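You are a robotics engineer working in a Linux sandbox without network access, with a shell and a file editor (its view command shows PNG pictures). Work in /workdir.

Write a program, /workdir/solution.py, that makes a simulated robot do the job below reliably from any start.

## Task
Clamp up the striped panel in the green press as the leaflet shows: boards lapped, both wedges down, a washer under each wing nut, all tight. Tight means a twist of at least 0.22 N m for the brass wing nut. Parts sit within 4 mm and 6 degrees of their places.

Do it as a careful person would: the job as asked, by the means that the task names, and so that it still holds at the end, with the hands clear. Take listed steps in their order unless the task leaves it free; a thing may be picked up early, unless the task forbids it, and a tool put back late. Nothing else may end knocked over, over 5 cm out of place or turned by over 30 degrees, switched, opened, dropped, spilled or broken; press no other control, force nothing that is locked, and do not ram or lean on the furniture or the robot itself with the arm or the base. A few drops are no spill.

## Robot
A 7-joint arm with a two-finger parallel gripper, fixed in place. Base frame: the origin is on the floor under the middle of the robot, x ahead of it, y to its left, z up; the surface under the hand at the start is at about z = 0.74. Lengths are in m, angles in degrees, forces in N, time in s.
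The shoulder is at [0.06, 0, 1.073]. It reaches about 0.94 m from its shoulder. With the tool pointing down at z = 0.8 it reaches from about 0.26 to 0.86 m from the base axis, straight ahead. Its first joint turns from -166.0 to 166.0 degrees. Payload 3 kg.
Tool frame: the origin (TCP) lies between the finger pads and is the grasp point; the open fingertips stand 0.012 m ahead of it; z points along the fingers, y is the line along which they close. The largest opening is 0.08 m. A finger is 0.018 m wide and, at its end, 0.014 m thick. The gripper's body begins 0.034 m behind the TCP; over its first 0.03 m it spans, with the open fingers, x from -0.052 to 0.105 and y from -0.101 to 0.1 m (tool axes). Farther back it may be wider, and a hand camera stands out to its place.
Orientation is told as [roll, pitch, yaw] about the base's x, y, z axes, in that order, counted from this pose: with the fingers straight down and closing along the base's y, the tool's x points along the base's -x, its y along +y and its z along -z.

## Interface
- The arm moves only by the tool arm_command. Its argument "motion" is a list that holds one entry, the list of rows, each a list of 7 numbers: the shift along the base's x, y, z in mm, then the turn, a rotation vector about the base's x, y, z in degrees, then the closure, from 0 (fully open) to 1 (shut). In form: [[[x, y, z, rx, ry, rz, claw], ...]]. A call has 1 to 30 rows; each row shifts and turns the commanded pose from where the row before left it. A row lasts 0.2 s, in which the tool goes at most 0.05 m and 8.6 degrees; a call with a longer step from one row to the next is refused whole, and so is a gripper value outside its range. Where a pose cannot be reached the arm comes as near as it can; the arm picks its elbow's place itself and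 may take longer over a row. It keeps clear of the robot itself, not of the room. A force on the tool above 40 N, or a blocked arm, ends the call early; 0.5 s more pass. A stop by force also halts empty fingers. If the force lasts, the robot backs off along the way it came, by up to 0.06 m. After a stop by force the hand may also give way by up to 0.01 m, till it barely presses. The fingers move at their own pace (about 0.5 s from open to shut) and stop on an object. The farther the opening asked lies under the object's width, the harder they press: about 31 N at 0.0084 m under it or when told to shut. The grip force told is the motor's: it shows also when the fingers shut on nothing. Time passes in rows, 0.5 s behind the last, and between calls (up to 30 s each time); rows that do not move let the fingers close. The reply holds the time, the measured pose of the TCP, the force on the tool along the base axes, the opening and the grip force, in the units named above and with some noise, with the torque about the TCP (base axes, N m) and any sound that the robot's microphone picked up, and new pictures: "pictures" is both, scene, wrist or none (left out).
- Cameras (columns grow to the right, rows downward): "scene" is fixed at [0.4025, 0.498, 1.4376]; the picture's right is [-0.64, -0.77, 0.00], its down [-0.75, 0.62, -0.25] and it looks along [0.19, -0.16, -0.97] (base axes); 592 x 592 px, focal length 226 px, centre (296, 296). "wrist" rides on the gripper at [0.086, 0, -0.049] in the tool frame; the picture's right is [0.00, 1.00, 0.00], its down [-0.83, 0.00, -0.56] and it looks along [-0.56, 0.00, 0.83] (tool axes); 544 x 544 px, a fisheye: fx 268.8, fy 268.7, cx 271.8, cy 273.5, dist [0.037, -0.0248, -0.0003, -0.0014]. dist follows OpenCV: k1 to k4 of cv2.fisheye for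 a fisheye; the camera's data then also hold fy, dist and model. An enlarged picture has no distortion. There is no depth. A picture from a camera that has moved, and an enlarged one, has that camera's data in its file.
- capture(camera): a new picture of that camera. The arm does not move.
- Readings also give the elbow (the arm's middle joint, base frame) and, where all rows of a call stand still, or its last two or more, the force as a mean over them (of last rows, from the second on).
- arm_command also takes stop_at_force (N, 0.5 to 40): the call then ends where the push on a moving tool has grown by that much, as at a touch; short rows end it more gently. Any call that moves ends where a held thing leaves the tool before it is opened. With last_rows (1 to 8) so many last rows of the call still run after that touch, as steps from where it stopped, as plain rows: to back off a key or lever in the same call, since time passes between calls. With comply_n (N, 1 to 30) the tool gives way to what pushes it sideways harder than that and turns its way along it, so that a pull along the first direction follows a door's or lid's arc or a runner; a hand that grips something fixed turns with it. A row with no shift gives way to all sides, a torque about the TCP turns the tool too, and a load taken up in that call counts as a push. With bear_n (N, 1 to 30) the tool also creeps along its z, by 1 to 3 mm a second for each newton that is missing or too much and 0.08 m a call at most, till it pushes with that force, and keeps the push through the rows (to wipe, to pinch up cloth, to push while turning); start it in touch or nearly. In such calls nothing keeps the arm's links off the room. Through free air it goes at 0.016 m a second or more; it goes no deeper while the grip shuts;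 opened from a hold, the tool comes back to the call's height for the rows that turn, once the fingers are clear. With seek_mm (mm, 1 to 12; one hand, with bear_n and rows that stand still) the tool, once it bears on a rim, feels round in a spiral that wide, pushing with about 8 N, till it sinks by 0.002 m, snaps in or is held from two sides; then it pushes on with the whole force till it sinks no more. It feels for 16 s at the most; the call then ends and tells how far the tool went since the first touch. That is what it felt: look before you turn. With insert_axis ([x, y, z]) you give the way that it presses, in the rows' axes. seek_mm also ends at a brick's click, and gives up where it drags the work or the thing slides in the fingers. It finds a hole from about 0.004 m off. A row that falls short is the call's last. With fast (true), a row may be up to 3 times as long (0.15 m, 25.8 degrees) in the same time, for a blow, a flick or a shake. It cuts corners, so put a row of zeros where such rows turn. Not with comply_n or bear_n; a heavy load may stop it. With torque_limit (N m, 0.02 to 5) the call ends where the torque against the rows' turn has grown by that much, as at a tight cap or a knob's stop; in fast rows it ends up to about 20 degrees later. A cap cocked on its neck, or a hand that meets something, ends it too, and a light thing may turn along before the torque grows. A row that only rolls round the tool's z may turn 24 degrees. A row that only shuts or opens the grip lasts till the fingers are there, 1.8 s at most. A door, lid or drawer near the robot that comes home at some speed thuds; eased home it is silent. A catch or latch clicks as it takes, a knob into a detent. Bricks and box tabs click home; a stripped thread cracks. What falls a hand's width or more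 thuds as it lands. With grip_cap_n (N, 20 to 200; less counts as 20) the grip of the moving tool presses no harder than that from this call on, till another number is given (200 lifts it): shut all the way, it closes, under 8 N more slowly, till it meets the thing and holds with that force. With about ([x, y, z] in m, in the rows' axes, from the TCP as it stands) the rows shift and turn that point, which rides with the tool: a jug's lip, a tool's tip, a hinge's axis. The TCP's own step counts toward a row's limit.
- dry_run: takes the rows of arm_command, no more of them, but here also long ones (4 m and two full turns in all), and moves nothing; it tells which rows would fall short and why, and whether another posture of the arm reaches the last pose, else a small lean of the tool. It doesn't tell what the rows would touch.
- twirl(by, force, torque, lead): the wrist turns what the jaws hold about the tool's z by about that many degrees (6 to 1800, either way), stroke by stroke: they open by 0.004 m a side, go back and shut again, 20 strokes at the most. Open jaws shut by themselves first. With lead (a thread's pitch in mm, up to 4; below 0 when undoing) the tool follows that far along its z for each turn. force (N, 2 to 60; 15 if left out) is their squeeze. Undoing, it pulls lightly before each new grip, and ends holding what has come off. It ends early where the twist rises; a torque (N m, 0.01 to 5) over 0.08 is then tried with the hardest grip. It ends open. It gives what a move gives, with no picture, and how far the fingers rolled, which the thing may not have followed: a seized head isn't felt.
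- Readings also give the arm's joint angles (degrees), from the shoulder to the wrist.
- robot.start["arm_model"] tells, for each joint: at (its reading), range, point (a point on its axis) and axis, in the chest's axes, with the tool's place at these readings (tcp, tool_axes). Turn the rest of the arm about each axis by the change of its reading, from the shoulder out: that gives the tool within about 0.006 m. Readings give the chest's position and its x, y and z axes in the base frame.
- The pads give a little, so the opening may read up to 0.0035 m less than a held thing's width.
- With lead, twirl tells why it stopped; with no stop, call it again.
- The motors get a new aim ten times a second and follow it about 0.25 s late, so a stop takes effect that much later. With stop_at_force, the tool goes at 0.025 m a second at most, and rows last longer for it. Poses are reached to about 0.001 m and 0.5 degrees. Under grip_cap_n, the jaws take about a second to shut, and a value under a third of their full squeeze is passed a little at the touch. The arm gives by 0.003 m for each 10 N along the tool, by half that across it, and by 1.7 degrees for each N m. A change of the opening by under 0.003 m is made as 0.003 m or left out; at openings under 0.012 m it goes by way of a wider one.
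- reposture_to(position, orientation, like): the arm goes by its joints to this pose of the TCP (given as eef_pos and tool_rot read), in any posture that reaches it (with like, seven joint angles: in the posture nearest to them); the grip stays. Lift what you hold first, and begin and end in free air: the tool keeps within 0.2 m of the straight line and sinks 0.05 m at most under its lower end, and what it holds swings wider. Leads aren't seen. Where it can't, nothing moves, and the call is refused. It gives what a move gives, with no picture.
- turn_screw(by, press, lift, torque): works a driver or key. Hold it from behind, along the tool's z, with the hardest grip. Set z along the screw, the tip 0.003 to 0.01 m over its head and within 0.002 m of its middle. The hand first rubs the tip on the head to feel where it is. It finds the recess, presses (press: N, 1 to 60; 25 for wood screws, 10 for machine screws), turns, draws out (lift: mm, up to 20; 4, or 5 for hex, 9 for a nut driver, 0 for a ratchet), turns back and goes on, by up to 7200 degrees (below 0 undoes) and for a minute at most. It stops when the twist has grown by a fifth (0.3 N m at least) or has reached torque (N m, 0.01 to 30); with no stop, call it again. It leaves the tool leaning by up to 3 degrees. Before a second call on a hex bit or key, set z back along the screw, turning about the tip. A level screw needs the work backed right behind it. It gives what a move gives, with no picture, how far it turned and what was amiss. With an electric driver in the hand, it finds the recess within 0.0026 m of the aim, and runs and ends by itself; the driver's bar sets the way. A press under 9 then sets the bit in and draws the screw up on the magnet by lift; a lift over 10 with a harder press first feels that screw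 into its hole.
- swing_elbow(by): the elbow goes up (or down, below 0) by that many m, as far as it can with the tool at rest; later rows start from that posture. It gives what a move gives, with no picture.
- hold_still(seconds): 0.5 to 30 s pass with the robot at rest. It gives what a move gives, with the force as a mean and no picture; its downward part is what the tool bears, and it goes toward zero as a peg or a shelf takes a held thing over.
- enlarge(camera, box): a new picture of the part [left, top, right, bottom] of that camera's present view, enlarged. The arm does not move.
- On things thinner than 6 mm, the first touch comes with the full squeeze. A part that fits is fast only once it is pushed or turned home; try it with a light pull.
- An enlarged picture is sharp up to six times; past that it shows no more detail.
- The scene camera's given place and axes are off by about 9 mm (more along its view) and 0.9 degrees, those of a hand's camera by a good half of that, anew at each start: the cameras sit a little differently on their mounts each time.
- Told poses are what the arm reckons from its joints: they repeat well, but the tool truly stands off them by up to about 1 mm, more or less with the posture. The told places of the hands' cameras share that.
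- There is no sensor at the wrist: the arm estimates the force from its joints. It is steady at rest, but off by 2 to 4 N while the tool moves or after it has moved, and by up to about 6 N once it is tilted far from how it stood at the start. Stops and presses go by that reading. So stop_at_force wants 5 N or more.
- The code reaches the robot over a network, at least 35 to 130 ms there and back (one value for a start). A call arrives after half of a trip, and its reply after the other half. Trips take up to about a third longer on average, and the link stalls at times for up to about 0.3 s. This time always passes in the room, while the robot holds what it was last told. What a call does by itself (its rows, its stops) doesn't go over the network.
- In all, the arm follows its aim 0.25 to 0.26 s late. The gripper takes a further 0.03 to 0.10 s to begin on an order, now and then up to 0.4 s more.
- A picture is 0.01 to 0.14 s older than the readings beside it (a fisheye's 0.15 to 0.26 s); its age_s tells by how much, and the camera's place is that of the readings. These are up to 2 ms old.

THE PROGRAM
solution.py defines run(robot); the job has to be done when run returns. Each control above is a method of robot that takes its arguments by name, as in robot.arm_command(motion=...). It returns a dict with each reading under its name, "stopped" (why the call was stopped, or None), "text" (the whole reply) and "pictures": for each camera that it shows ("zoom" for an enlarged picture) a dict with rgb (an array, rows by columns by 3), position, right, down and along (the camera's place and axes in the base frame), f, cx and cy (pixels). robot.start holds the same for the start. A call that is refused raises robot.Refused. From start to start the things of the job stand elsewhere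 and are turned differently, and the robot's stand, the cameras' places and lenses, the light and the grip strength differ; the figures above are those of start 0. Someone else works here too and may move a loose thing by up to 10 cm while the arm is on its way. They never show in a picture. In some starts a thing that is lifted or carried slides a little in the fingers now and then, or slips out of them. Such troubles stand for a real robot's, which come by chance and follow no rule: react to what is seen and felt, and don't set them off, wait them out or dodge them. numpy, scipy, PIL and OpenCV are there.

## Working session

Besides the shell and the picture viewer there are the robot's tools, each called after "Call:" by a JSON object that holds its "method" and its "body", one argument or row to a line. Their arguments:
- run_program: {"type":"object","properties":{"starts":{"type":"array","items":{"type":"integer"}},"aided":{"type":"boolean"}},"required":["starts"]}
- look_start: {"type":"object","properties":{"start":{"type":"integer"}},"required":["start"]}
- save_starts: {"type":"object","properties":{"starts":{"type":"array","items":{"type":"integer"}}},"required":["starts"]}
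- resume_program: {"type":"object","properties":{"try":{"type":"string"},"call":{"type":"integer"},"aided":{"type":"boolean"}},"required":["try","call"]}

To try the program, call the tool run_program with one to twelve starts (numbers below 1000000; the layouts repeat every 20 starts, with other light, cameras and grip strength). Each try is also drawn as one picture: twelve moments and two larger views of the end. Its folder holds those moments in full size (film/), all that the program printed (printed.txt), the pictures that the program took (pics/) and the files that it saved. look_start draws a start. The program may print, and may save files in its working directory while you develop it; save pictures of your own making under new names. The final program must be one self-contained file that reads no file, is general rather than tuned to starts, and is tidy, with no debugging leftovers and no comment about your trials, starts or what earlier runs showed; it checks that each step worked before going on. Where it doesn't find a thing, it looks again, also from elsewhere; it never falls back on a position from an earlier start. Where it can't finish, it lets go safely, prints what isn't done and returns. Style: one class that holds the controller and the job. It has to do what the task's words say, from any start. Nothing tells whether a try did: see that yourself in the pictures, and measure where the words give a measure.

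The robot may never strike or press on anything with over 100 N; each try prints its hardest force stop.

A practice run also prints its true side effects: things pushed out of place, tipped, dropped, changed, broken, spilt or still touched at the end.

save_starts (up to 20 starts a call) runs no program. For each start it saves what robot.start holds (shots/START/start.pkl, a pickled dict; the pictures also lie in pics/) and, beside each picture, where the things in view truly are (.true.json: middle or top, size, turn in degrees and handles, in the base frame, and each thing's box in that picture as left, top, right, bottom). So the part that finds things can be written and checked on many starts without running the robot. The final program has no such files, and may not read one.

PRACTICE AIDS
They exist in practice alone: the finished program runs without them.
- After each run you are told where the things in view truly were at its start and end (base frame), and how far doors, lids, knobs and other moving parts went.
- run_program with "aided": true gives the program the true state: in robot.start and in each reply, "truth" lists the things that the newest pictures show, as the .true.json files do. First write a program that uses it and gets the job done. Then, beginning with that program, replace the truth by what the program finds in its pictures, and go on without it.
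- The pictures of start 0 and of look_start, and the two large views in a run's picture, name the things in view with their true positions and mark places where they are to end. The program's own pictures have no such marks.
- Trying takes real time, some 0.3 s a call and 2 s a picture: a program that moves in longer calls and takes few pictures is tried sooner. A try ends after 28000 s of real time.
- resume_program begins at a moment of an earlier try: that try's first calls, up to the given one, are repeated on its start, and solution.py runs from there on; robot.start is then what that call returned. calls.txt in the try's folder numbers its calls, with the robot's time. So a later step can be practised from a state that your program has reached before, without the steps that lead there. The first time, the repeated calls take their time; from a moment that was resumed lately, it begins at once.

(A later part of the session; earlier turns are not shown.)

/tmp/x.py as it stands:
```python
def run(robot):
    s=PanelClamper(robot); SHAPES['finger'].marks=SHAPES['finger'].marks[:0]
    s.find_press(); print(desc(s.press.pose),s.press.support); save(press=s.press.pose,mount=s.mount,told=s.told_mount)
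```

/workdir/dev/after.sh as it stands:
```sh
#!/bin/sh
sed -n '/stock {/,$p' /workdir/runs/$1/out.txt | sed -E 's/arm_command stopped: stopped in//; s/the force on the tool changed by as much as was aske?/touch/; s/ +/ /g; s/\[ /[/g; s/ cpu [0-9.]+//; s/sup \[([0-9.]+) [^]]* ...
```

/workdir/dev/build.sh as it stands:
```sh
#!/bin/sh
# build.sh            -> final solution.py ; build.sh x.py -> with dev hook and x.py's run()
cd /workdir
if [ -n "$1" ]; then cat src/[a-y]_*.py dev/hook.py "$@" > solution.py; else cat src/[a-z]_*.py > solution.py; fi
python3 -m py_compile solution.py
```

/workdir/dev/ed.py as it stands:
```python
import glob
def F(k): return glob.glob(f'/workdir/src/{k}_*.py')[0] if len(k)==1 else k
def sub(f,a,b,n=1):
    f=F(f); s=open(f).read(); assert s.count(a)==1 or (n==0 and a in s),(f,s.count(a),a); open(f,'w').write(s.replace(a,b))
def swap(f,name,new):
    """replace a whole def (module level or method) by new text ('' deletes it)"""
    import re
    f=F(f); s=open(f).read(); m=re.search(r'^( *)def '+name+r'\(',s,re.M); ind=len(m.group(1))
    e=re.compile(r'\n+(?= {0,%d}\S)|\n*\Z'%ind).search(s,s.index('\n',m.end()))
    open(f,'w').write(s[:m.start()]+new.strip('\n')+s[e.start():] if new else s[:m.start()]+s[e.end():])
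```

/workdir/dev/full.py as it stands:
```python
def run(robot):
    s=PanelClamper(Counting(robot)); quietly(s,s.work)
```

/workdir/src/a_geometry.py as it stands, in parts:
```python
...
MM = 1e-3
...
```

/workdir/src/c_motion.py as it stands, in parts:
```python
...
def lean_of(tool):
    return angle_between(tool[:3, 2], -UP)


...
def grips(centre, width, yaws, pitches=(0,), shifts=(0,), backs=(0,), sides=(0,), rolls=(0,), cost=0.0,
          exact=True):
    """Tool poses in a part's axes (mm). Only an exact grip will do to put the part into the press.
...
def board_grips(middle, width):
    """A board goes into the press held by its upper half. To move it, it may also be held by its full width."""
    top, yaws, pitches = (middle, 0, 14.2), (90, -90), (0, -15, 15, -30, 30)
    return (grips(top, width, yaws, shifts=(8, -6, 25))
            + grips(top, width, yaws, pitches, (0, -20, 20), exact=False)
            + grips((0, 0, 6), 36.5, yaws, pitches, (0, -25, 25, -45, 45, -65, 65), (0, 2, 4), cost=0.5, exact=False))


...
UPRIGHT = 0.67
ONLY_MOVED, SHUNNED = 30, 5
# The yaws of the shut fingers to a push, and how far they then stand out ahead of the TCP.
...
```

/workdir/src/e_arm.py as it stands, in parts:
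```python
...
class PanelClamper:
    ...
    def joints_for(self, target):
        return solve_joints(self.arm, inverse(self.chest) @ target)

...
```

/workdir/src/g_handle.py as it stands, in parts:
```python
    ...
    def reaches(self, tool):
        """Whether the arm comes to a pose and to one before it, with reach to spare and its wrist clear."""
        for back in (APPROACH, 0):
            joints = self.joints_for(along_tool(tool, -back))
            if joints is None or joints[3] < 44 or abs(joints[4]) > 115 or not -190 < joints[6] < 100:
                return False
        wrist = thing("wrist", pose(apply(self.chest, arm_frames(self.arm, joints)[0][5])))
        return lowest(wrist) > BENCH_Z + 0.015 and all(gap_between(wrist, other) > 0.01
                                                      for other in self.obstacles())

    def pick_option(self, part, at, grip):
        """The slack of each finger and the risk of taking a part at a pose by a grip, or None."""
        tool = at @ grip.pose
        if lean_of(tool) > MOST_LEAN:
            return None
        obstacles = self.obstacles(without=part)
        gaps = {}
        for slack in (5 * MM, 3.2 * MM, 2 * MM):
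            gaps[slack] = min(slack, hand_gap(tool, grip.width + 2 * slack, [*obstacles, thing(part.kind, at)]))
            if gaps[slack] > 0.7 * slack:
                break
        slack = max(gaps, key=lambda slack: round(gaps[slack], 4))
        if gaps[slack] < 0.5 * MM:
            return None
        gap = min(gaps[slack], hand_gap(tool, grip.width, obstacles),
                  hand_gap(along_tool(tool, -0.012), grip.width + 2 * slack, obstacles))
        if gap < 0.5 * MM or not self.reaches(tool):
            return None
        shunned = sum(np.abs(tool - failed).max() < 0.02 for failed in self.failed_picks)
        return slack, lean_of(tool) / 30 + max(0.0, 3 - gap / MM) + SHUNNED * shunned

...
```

```bash
cd /workdir && sh dev/after.sh 032_start30 | cut -c1-190 | head -40; sed -n 1,200p dev/show.py | head -30
```

```text
upright nut
upright wedge
 plan lapped board [-446 55.44 -8.24] [-0. -28.8 0.5] grip [0.46 -30. 7.43] [162. 0. -90.] slack 3.2 drop 5.0 risk 2.5 cost 14.9 to [-401.64 48.26 -4.55] [-0. -8.1 -1. ]
 [157] row 9: touch [0.0261, 0.7602, 0.7605] [0.2, -0.8, 1.7] [0.05, -0.06, 0.09] 0.0438
A try with the board failed: the fingers did not get round the lapped board.
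[180] board21 lapped board [-445.24 56.3 -8.44] [-0.1 -28.8 0.4] sup 0.59 
 plan lapped board [-445 56.3 -8.44] [-0.1 -28.8 0.4] grip [0.46 -30. 7.43] [-162. 0. 90.] slack 3.2 drop 5.0 risk 2.7 cost 15.1 to [-401.08 49.03 -4.55] [0. -7.9 178.9]
 [190] row 1: the held thing left the tool; the commanded pose is [0.026, 0.7598, 0.7833] [-0.1, 0.3, 1.3] [0.02, 0.2, 0.01] 0.0
A try with the board failed: the arm was stopped on its way: stopped in row 1: the held thing left the tool; the commanded pose is now the measured one.
[213] board22 lapped board [-448.23 56.75 -9.98] [0.2 -23.7 0.6] sup 0.65 
 plan lapped board [-448.23 56.75 -9.98] [0.2 -23.7 0.6] none
NOPLAN board
exec(open('/workdir/dev/lib.py').read())
# show.py run cols sel...   sel = tag prefix, or #call, or #a-b
ims=[]
def want(v):
    for a in sys.argv[3:]:
        if a[0]=='#':
            lo,_,hi=a[1:].partition('-')
            if int(lo)<=v.call<=int(hi or lo): return True
        elif v.tag==a or (a[-1]=='*' and v.tag.startswith(a[:-1])): return True
D=loadlog(sys.argv[1],want)
for v in D['views']:
    if want(v):
        parts=v.parts+[thing(n['kind'],n['pose']) for n in D['notes'] if n['tag']==v.tag]
        im=v.rgb[...,::-1].copy()
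        for p in parts: overlay(v,[p],parts,(0,255,255) if p.kind=='press' else (255,0,255),im)
        ims.append(label(im,f'{v.tag} {v.call}'))
c=int(sys.argv[2]); sheet(ims,c,sz=None if c<=3 else 1800//c)
```

```bash
cd /workdir && cat > /tmp/e.py <<'E'
exec(open('/workdir/dev/ed.py').read())
sub('g','joints[3] < 44 or','joints[3] < 37 or')
sub('g','''        return slack, lean_of(tool) / 30 + max(0.0, 3 - gap / MM) + SHUNNED * shunned''','''        stretch = max(0.0, 46 - self.joints_for(tool)[3]) / 3
        return slack, lean_of(tool) / 30 + max(0.0, 3 - gap / MM) + stretch + SHUNNED * shunned''')
sub('c','''            + grips(top, width, yaws, pitches, (0, -20, 20), exact=False)''','''            + grips(top, width, yaws, pitches, (0, -20, 20), exact=False)
            + grips(top, width, yaws, backs=(1.2,), cost=2, exact=False)''')
sub('c','ONLY_MOVED, SHUNNED = 30, 5','ONLY_MOVED, SHUNNED = 30, 7')
E
python3 /tmp/e.py; sh dev/build.sh dev/full.py; nproc; (python3 dev/plans.py '032*2?' > /tmp/p1 &  python3 dev/plans.py '032*[35]?' > /tmp/p2 & python3 dev/plans.py '030*4[25679]' > /tmp/p3 & python3 dev/plans.py '030*5[1578]' '028*2[34]' > /tmp/p4 & wait); cat /tmp/p[1-4]
```

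```text
2
21 c16 c16 f[c7 r0.0 l1 t0 d0]3 l7 l7 l7 l7 l7 w w[c42 r0.7 l4 t86 d0][c6 r0.9 l27 t0 d0] c c[c7 r0.1 l2 t0 d0] w2 w2 w2 w2 n n n n[c3 r0.0 l0 t0 d0] 54s
26 c16 c16 f[c6 r0.1 l0 t0 d0]3 l7 l7 l7 l7 l7 w w[c4 r0.4 l13 t0 d0] c c w2 w2 w2 w2 n n n[c3 r0.0 l0 t0 d0] n[c43 r2.1 l14 t124 d1][c22 r3.2 l37 t30 d5] 69s
28 c16 c16 f3 l7 l7 l[c6 r0.5 l15 t0 d0]7 l7 l7 w w c c[c8 r0.5 l1 t0 d0] w2 w2 w2 w2 n n n[c17 r1.1 l10 t20 d6] n[c38 r0.2 l1 t124 d0][c23 r3.0 l34 t34 d4] 72s
30 c16 c16 f[c6 r0.0 l0 t0 d0]3 l7 l7 l[push [-20.  -0.]]7r1.8 l7 l7 w w c c w2 w2 w2 w2 n n n nr2.0 28s
52 c16 c16 f[c7 r0.6 l0 t0 d0]3 l7 l7 l[c9 r1.9 l15 t0 d0]7 l7 l7 w w[c8 r0.5 l15 t0 d3] c c w2 w2 w2 w2 n n n[c4 r0.0 l1 t0 d0] n[c44 r5.2 l8 t124 d2][c25 r3.8 l49 t36 d0] 77s
53 c16 c16 f3 l7 l7 l7 l7 l7 w[c7 r1.5 l45 t0 d0] w[c37 r0.5 l15 t90 d0][c5 r0.7 l20 t0 d0] c c[c6 r0.0 l1 t0 d0] w2 w2 w2 w2 n n[c2 r0.0 l0 t0 d0] n[c39 r0.6 l1 t124 d0][c26 r2.5 l25 t42 d6] n[c39 r0.7 l1 t124 d0][c24 r4.2 l52 t34 d0] 111s
56 c16 c16 f3 l7 l7 l[c10 r0.8 l25 t2 d0]7 l7 l7 w w[c8 r1.7 l50 t0 d0] c c[c8 r0.0 l0 t0 d0] w2 w2 w2 w2 n n n[c3 r0.0 l0 t0 d0] n[c39 r0.2 l1 t124 d0][c26 r2.8 l28 t40 d4] 44s
42 c16 c16 f[c9 r0.2 l0 t0 d6]3 l7 l7 l7 l7 l7 w w c c w2 w2 w2 w2 n n n[c4 r0.6 l19 t0 d0] n[c2 r0.0 l0 t0 d0] 47s
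45 c16 c16 f3 l7 l7 l[c7 r1.3 l15 t0 d0]7 l[c9 r3.0 l22 t0 d0]7 l7 w:NO WEDGE WAS F w:NO WEDGE WAS F c c w2 w2 w2 w2 n n n[c3 r0.1 l3 t0 d0] n[c3 r0.0 l0 t0 d0] 39s
46 c16 c16 f[c7 r0.4 l1 t0 d0]3 l7 l7 l7 l7 l7 w w[c4 r0.4 l13 t0 d0] c c w2 w2 w2 w2 n n n[c3 r0.0 l0 t0 d0] n[c41 r2.5 l12 t123 d2][c22 r3.1 l36 t30 d5] 62s
47 c16 c16 f[c7 r0.5 l1 t0 d0]3 l7 l7 l7 l7 l7 w w[c5 r1.5 l4 t0 d0] c c[c8 r0.0 l1 t0 d0] w2 w2 w2 w2 n n n n[c3 r0.0 l0 t0 d0] 51s
49 c16 c16 f[c7 r0.0 l0 t0 d0]3 l7 l7 l[c7 r0.5 l15 t0 d0]7 l7 l7 w w c c[c6 r0.0 l1 t0 d0] w2 w2 w2 w2 n n n n[c2 r0.0 l0 t0 d0] 34s
51 c16 c16 f3 l7 l7 l[c8 r0.4 l1 t0 d0]7 l7 l7 w w:NO WEDGE WAS F c c[c7 r0.0 l0 t0 d0] w2 w2 w2 w2 n n n[c3 r0.0 l1 t0 d0] n[c3 r0.0 l0 t0 d0] 53s
55 c16 c16 f3 l7 l7 l7 l7 l7 w w[c38 r0.8 l24 t86 d0][c6 r1.1 l32 t0 d0] c cr1.8 w2 w2 w2 w2 n n n n[c3 r0.0 l0 t0 d0] 37s
57 c16 c16 f3 l7 l7 l[c6 r0.3 l10 t0 d0]7 l7 l7 w w[c5 r0.5 l12 t0 d4] c c[c8 r0.7 l20 t0 d0] w2 w2 w2 w2 n n nr1.9 n[c3 r0.0 l0 t0 d0] 52s
58 c16 c16 f3 l7 l7 l7 l7 l7 w w c c[c7 r0.5 l0 t0 d0] w2 w2 w2 w2 n n n n[c2 r0.0 l0 t0 d0] 26s
23 c16 c16 f[c12 r1.8 l15 t6 d3]3 l7 l7 l7 l7 l7 w w c c w2 w2 w2 w2r1.5 n n n n[c3 r0.4 l9 t0 d0] 40s
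24 c16 c16 f3 l7 l7 l7 l7 l7 w w c c[c9 r0.7 l20 t0 d0] w2 w2 w2 w2 n n n n[c3 r0.0 l0 t0 d0] 26s
```

```bash
cd /workdir && python3 -m pyflakes solution.py 2>&1 | grep -v "undefined name '_" | head; cat dev/hook.py | cut -c1-220; rm -rf dev/src8; cp -r src dev/src8; df -h /workdir | tail -1
```

```text
python3.13: No module named pyflakes
import pickle as _pk, time as _tm, os as _os, traceback as _tb
cv2.setNumThreads(1); import warnings; warnings.filterwarnings('ignore','Gimbal')
np.set_printoptions(precision=2,suppress=True,linewidth=170)
LIMIT=[5400]; LOG=[]; NOTES=[]; CALLS=[0]; KEYS={'stopped','text','time_s','eef_pos','tool_rot','force','ft_torque','gripper_width','gripper_force','joint angles','elbow','chest position','chest axes','pictures'}
def desc(T): return f"{T[:3,3]*1e3} {Rotation.from_matrix(T[:3,:3]).as_euler('xyz',degrees=True).round(1)}"
class Counting:
    def __init__(s,r): s._r=r
    def __getattr__(s,n):
        a=getattr(s._r,n)
        if n in('start','Refused'): return a
        def f(**k):
            if _tm.time()-T0>LIMIT[0]: raise RuntimeError('watchdog')
            CALLS[0]+=1; r=a(**k)
            if r.get('stopped'): print('   [%d] %s stopped: %s'%(CALLS[0],n,r['stopped'][:70]),r.get('eef_pos'),r.get('force'),r.get('ft_torque'),r.get('gripper_width'))
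            X={k:r[k] for k in set(r)-KEYS if not any(w in k for w in('mean force','stops so far','joints allow','times; it has','taken','stopped in row'))}
            if X: print('   [%d] extra:'%CALLS[0],str(X)[:230])
            return r
        return f
def _wrap(name,after=None,before=None):
    old=getattr(PanelClamper,name)
    def f(self,*a,**k):
        t=_tm.process_time(); b=before(self,*a,**k) if before else None
        r=old(self,*a,**k)
        if after: after(self,r,b,_tm.process_time()-t,*a,**k)
        return r
    setattr(PanelClamper,name,f)
def _lk(self,v,b,t,*a,**k):
    LOG.append(SimpleNamespace(**{k:x for k,x in vars(v).items() if k in('f','centre','tool','camera','opening')},jpg=cv2.imencode('.jpg',v.rgb[...,::-1],[1,94])[1],tag=getattr(self,'tag',''),call=CALLS[0],parts=[]))
_wrap('look',_lk)
def _mark(*parts): LOG[-1].parts+=[(p.kind,p.pose.copy()) for p in parts]
def _tag(t):
    def f(self,*a,**k): self.tag=t if isinstance(t,str) else t(self,*a,**k)
    return f
def P(self,T): return desc(inverse(self.press.pose)@T)
_N={}
_identify=identify
def identify(group,rough,levels,views,others):
    p=_identify(group,rough,levels,views,others); _N.clear(); _N.update(rough=rough,levels=levels,others=[(o.kind,o.pose) for o in others],part=p); return p
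_fit=fit; FITS=[]
def fit(part,*a,**k):
    r=_fit(part,*a,**k); FITS.append(part); del FITS[:-20]; return r
def _ex(self,r,b,t,name,rough):
    n=dict(_N); p=n.pop('part'); p=r or p; p.walnut=getattr(p,'walnut',False); NOTES.append(dict(n,name=name,tag=self.tag,kind=p.kind,pose=p.pose,support=p.support,walnut=p.walnut))
    print(f'[{CALLS[0]}]',self.tag,p.kind,'W' if p.walnut else '',P(self,p.pose),'sup %.2f'%p.support,np.array([x.merit for x in FITS[-8::2]]) if hasattr(p,'merit') else '','cpu %.1f'%t,'' if r else 'REJECTED')
_wrap('examine',_ex,_tag(lambda s,name,rough:f'{name}{len(NOTES)}'))
_wrap('survey',None,_tag(lambda s,*a:f'survey{CALLS[0]}'))
_wrap('find_press',lambda s,*a:print('press',desc(s.press.pose),'%.2f'%s.press.support),_tag('press'))
_wrap('find_press_again',None,_tag('press2'))
_wrap('locate_leaflet',lambda s,*a:print('leaflet',[(P(s,f.pose),round(f.support,2)) for f in s.furniture[2:]]),_tag('leaflet'))
def _sa(self,r,b,t,part): _mark(part); print(f'  [{CALLS[0]}] again',(part.pose-b)[:3,3]*1e3,'rot %.1f'%np.degrees(Rotation.from_matrix(part.pose[:3,:3]@b[:3,:3].T).magnitude()),'sup %.2f'%part.support)
def _sab(self,part): self.tag='again'; return part.pose.copy()
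_wrap('see_again',_sa,_sab)
def _ih(self,r,b,t):
    p=self.held; _mark(p); LOG[-1].expected=b; self.tag='hover'; d=p.in_hand@p.grip.pose; print(f'  [{CALLS[0]}] in hand',d[:3,3]*1e3,Rotation.from_matrix(d[:3,:3]).as_rotvec(degrees=True),'sup',np.array([x.support for x
def _ihb(s): s.tag='hand'; return s.held.taken_as
_wrap('hover',None,_tag('hover'))
_wrap('see_in_hand',_ih,_ihb)
def _dr(self,r,b,t,view,*a,**k):
    q=view.tool[:3,3]; LOG[-1].parts.append(('press',self.press.pose)); print('     press moved',(apply(inverse(b),q)-apply(inverse(self.press.pose),q))[:2]*1e3,'sup %.2f'%FITS[-1].support)
_wrap('follow_press',_dr,lambda s,*a,**k:s.press.pose.copy())
def _sp(self,r,b,t,part,goal,*a,**k): _mark(part); print(f'  [{CALLS[0]}] placed',part.kind,P(self,part.pose),'sup %.2f'%part.support,'' if r else 'NOT OK')
_wrap('see_placed',_sp,_tag('placed'))
def _pl(self,r,b,t,part,*a,**k): print('  plan',part.kind,P(self,part.pose),'none' if r is None else f'grip {desc(r.grip.pose)} slack {r.slack*1e3:.1f} drop {r.drop*1e3:.1f} risk {r.risk:.1f} cost {r.cost:.1f} to {P(self
_wrap('plan',_pl)
_wrap('plan_push',lambda s,r,b,t,p: print('  push',p.kind,P(s,p.pose),'none' if r is None else f'to {P(s,r.goal)} from {P(s,r.start)}','cpu %.1f'%t))
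_now=nut_over_washer
def nut_over_washer(nut,level,view):
    a,w=_now(nut,level,view)
    if LOG: _mark(a,w); print(f'    [{CALLS[0]}] nut gap %.2f'%(((a.pose-w.pose)[2,3]-NUT_OVER_WASHER)*1e3),'yaw off %.0f'%wrapped(heading(a.pose[:3,0])-heading(nut.pose[:3,0]),180),'sup %.2f %.2f'%(a.support,w.support),
    return a,w
_wrap('see_nut',None,_tag('nut'))
def _st(t): return lambda s,r,*a,**k: print(f'    [{CALLS[0]}] {t}',r if isinstance(r,(bool,np.bool_)) else '',P(s,s.tool),np.array(s.reading['force']),'Tz %.2f'%s.reading['ft_torque'][2],'open %.1f'%(s.opening*1e3))
for _n in('insert','close_panel'): _wrap(_n,_st(_n))
_wrap('stroke',lambda s,r,b,t,nut,deg,tq,**k: (k or r[1]) and print(f'    [{CALLS[0]}] stroke {r[0]:.0f} {r[1]} limit {tq} Tz open',s.reading['ft_torque'][2]))
_wrap('press_wedge',lambda s,r,b,t,w: print('  wedge',r,desc(w.seat)))
_wrap('persist',lambda s,r,b,t,what,*a,**k: checkpoint(s,what))
_wrap('get_ready',lambda s,r,*a,**k: checkpoint(s,'stock '+str({n:s.missing(n) for n in FAMILIES if s.missing(n)})))
def _slim(x):
    if isinstance(x,list): return [_slim(y) for y in x]
    if isinstance(x,SimpleNamespace) and hasattr(x,'kind'): return SimpleNamespace(**{k:v for k,v in vars(x).items() if k not in('shape','rivals')})
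    return x
def _fat(x):
    if isinstance(x,list): return [_fat(y) for y in x]
    if isinstance(x,SimpleNamespace) and hasattr(x,'kind'): x.shape=SHAPES[x.kind]; x.number=next(NUMBERS)
    return x
T0=_tm.time()
def checkpoint(s,name=''):
    d={k:_slim(v) for k,v in vars(s).items() if k not in('robot','reading')}; d['lens']={k:v for k,v in s.lens.items() if k!='rgb'}
    d['reading']={k:v for k,v in s.reading.items() if k!='pictures'}
    _pk.dump(d,open(f'ck_{CALLS[0]}.pkl','wb')); print(f'== call {CALLS[0]} t={s.reading["time_s"]:.0f} cpu={_tm.process_time():.0f} real={_tm.time()-T0:.0f}',name)
def restore(robot,run,call,at=None):
    s=PanelClamper.__new__(PanelClamper)
    for k,v in _pk.load(open(f'/workdir/runs/{run}/ck_{call}.pkl','rb')).items(): setattr(s,k,_fat(v))
    s.robot=Counting(robot); CALLS[0]=at or call
    if 'eef_pos' in robot.start: s.reading=robot.start
    return s
def save(s=None,**more):
    if s is not None and s.press: more.update(press=s.press.pose,mount=s.mount,furniture=[(f.kind,f.pose) for f in s.furniture])
    _pk.dump(dict(views=LOG,notes=NOTES,**more),open('log.pkl','wb'))
def quietly(s,job):
    import contextlib
    with open('out.txt','w',buffering=1) as out, contextlib.redirect_stdout(out):
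        try: job()
        except Exception: print(_tb.format_exc().strip())
        finally: checkpoint(s,'end'); save(s)
    L=open('out.txt').read().splitlines(); print('failed tries',sum(l.startswith('A try') for l in L),'|',L[-2][:150],'|',L[-1])
/dev/vda        252G  4.7G   77G   6% /
```

```bash
cd /workdir && sed -i 's/LIMIT=\[5400\]/LIMIT=[8000]/' dev/hook.py && sh dev/build.sh dev/full.py
```

```text
(no output)
```

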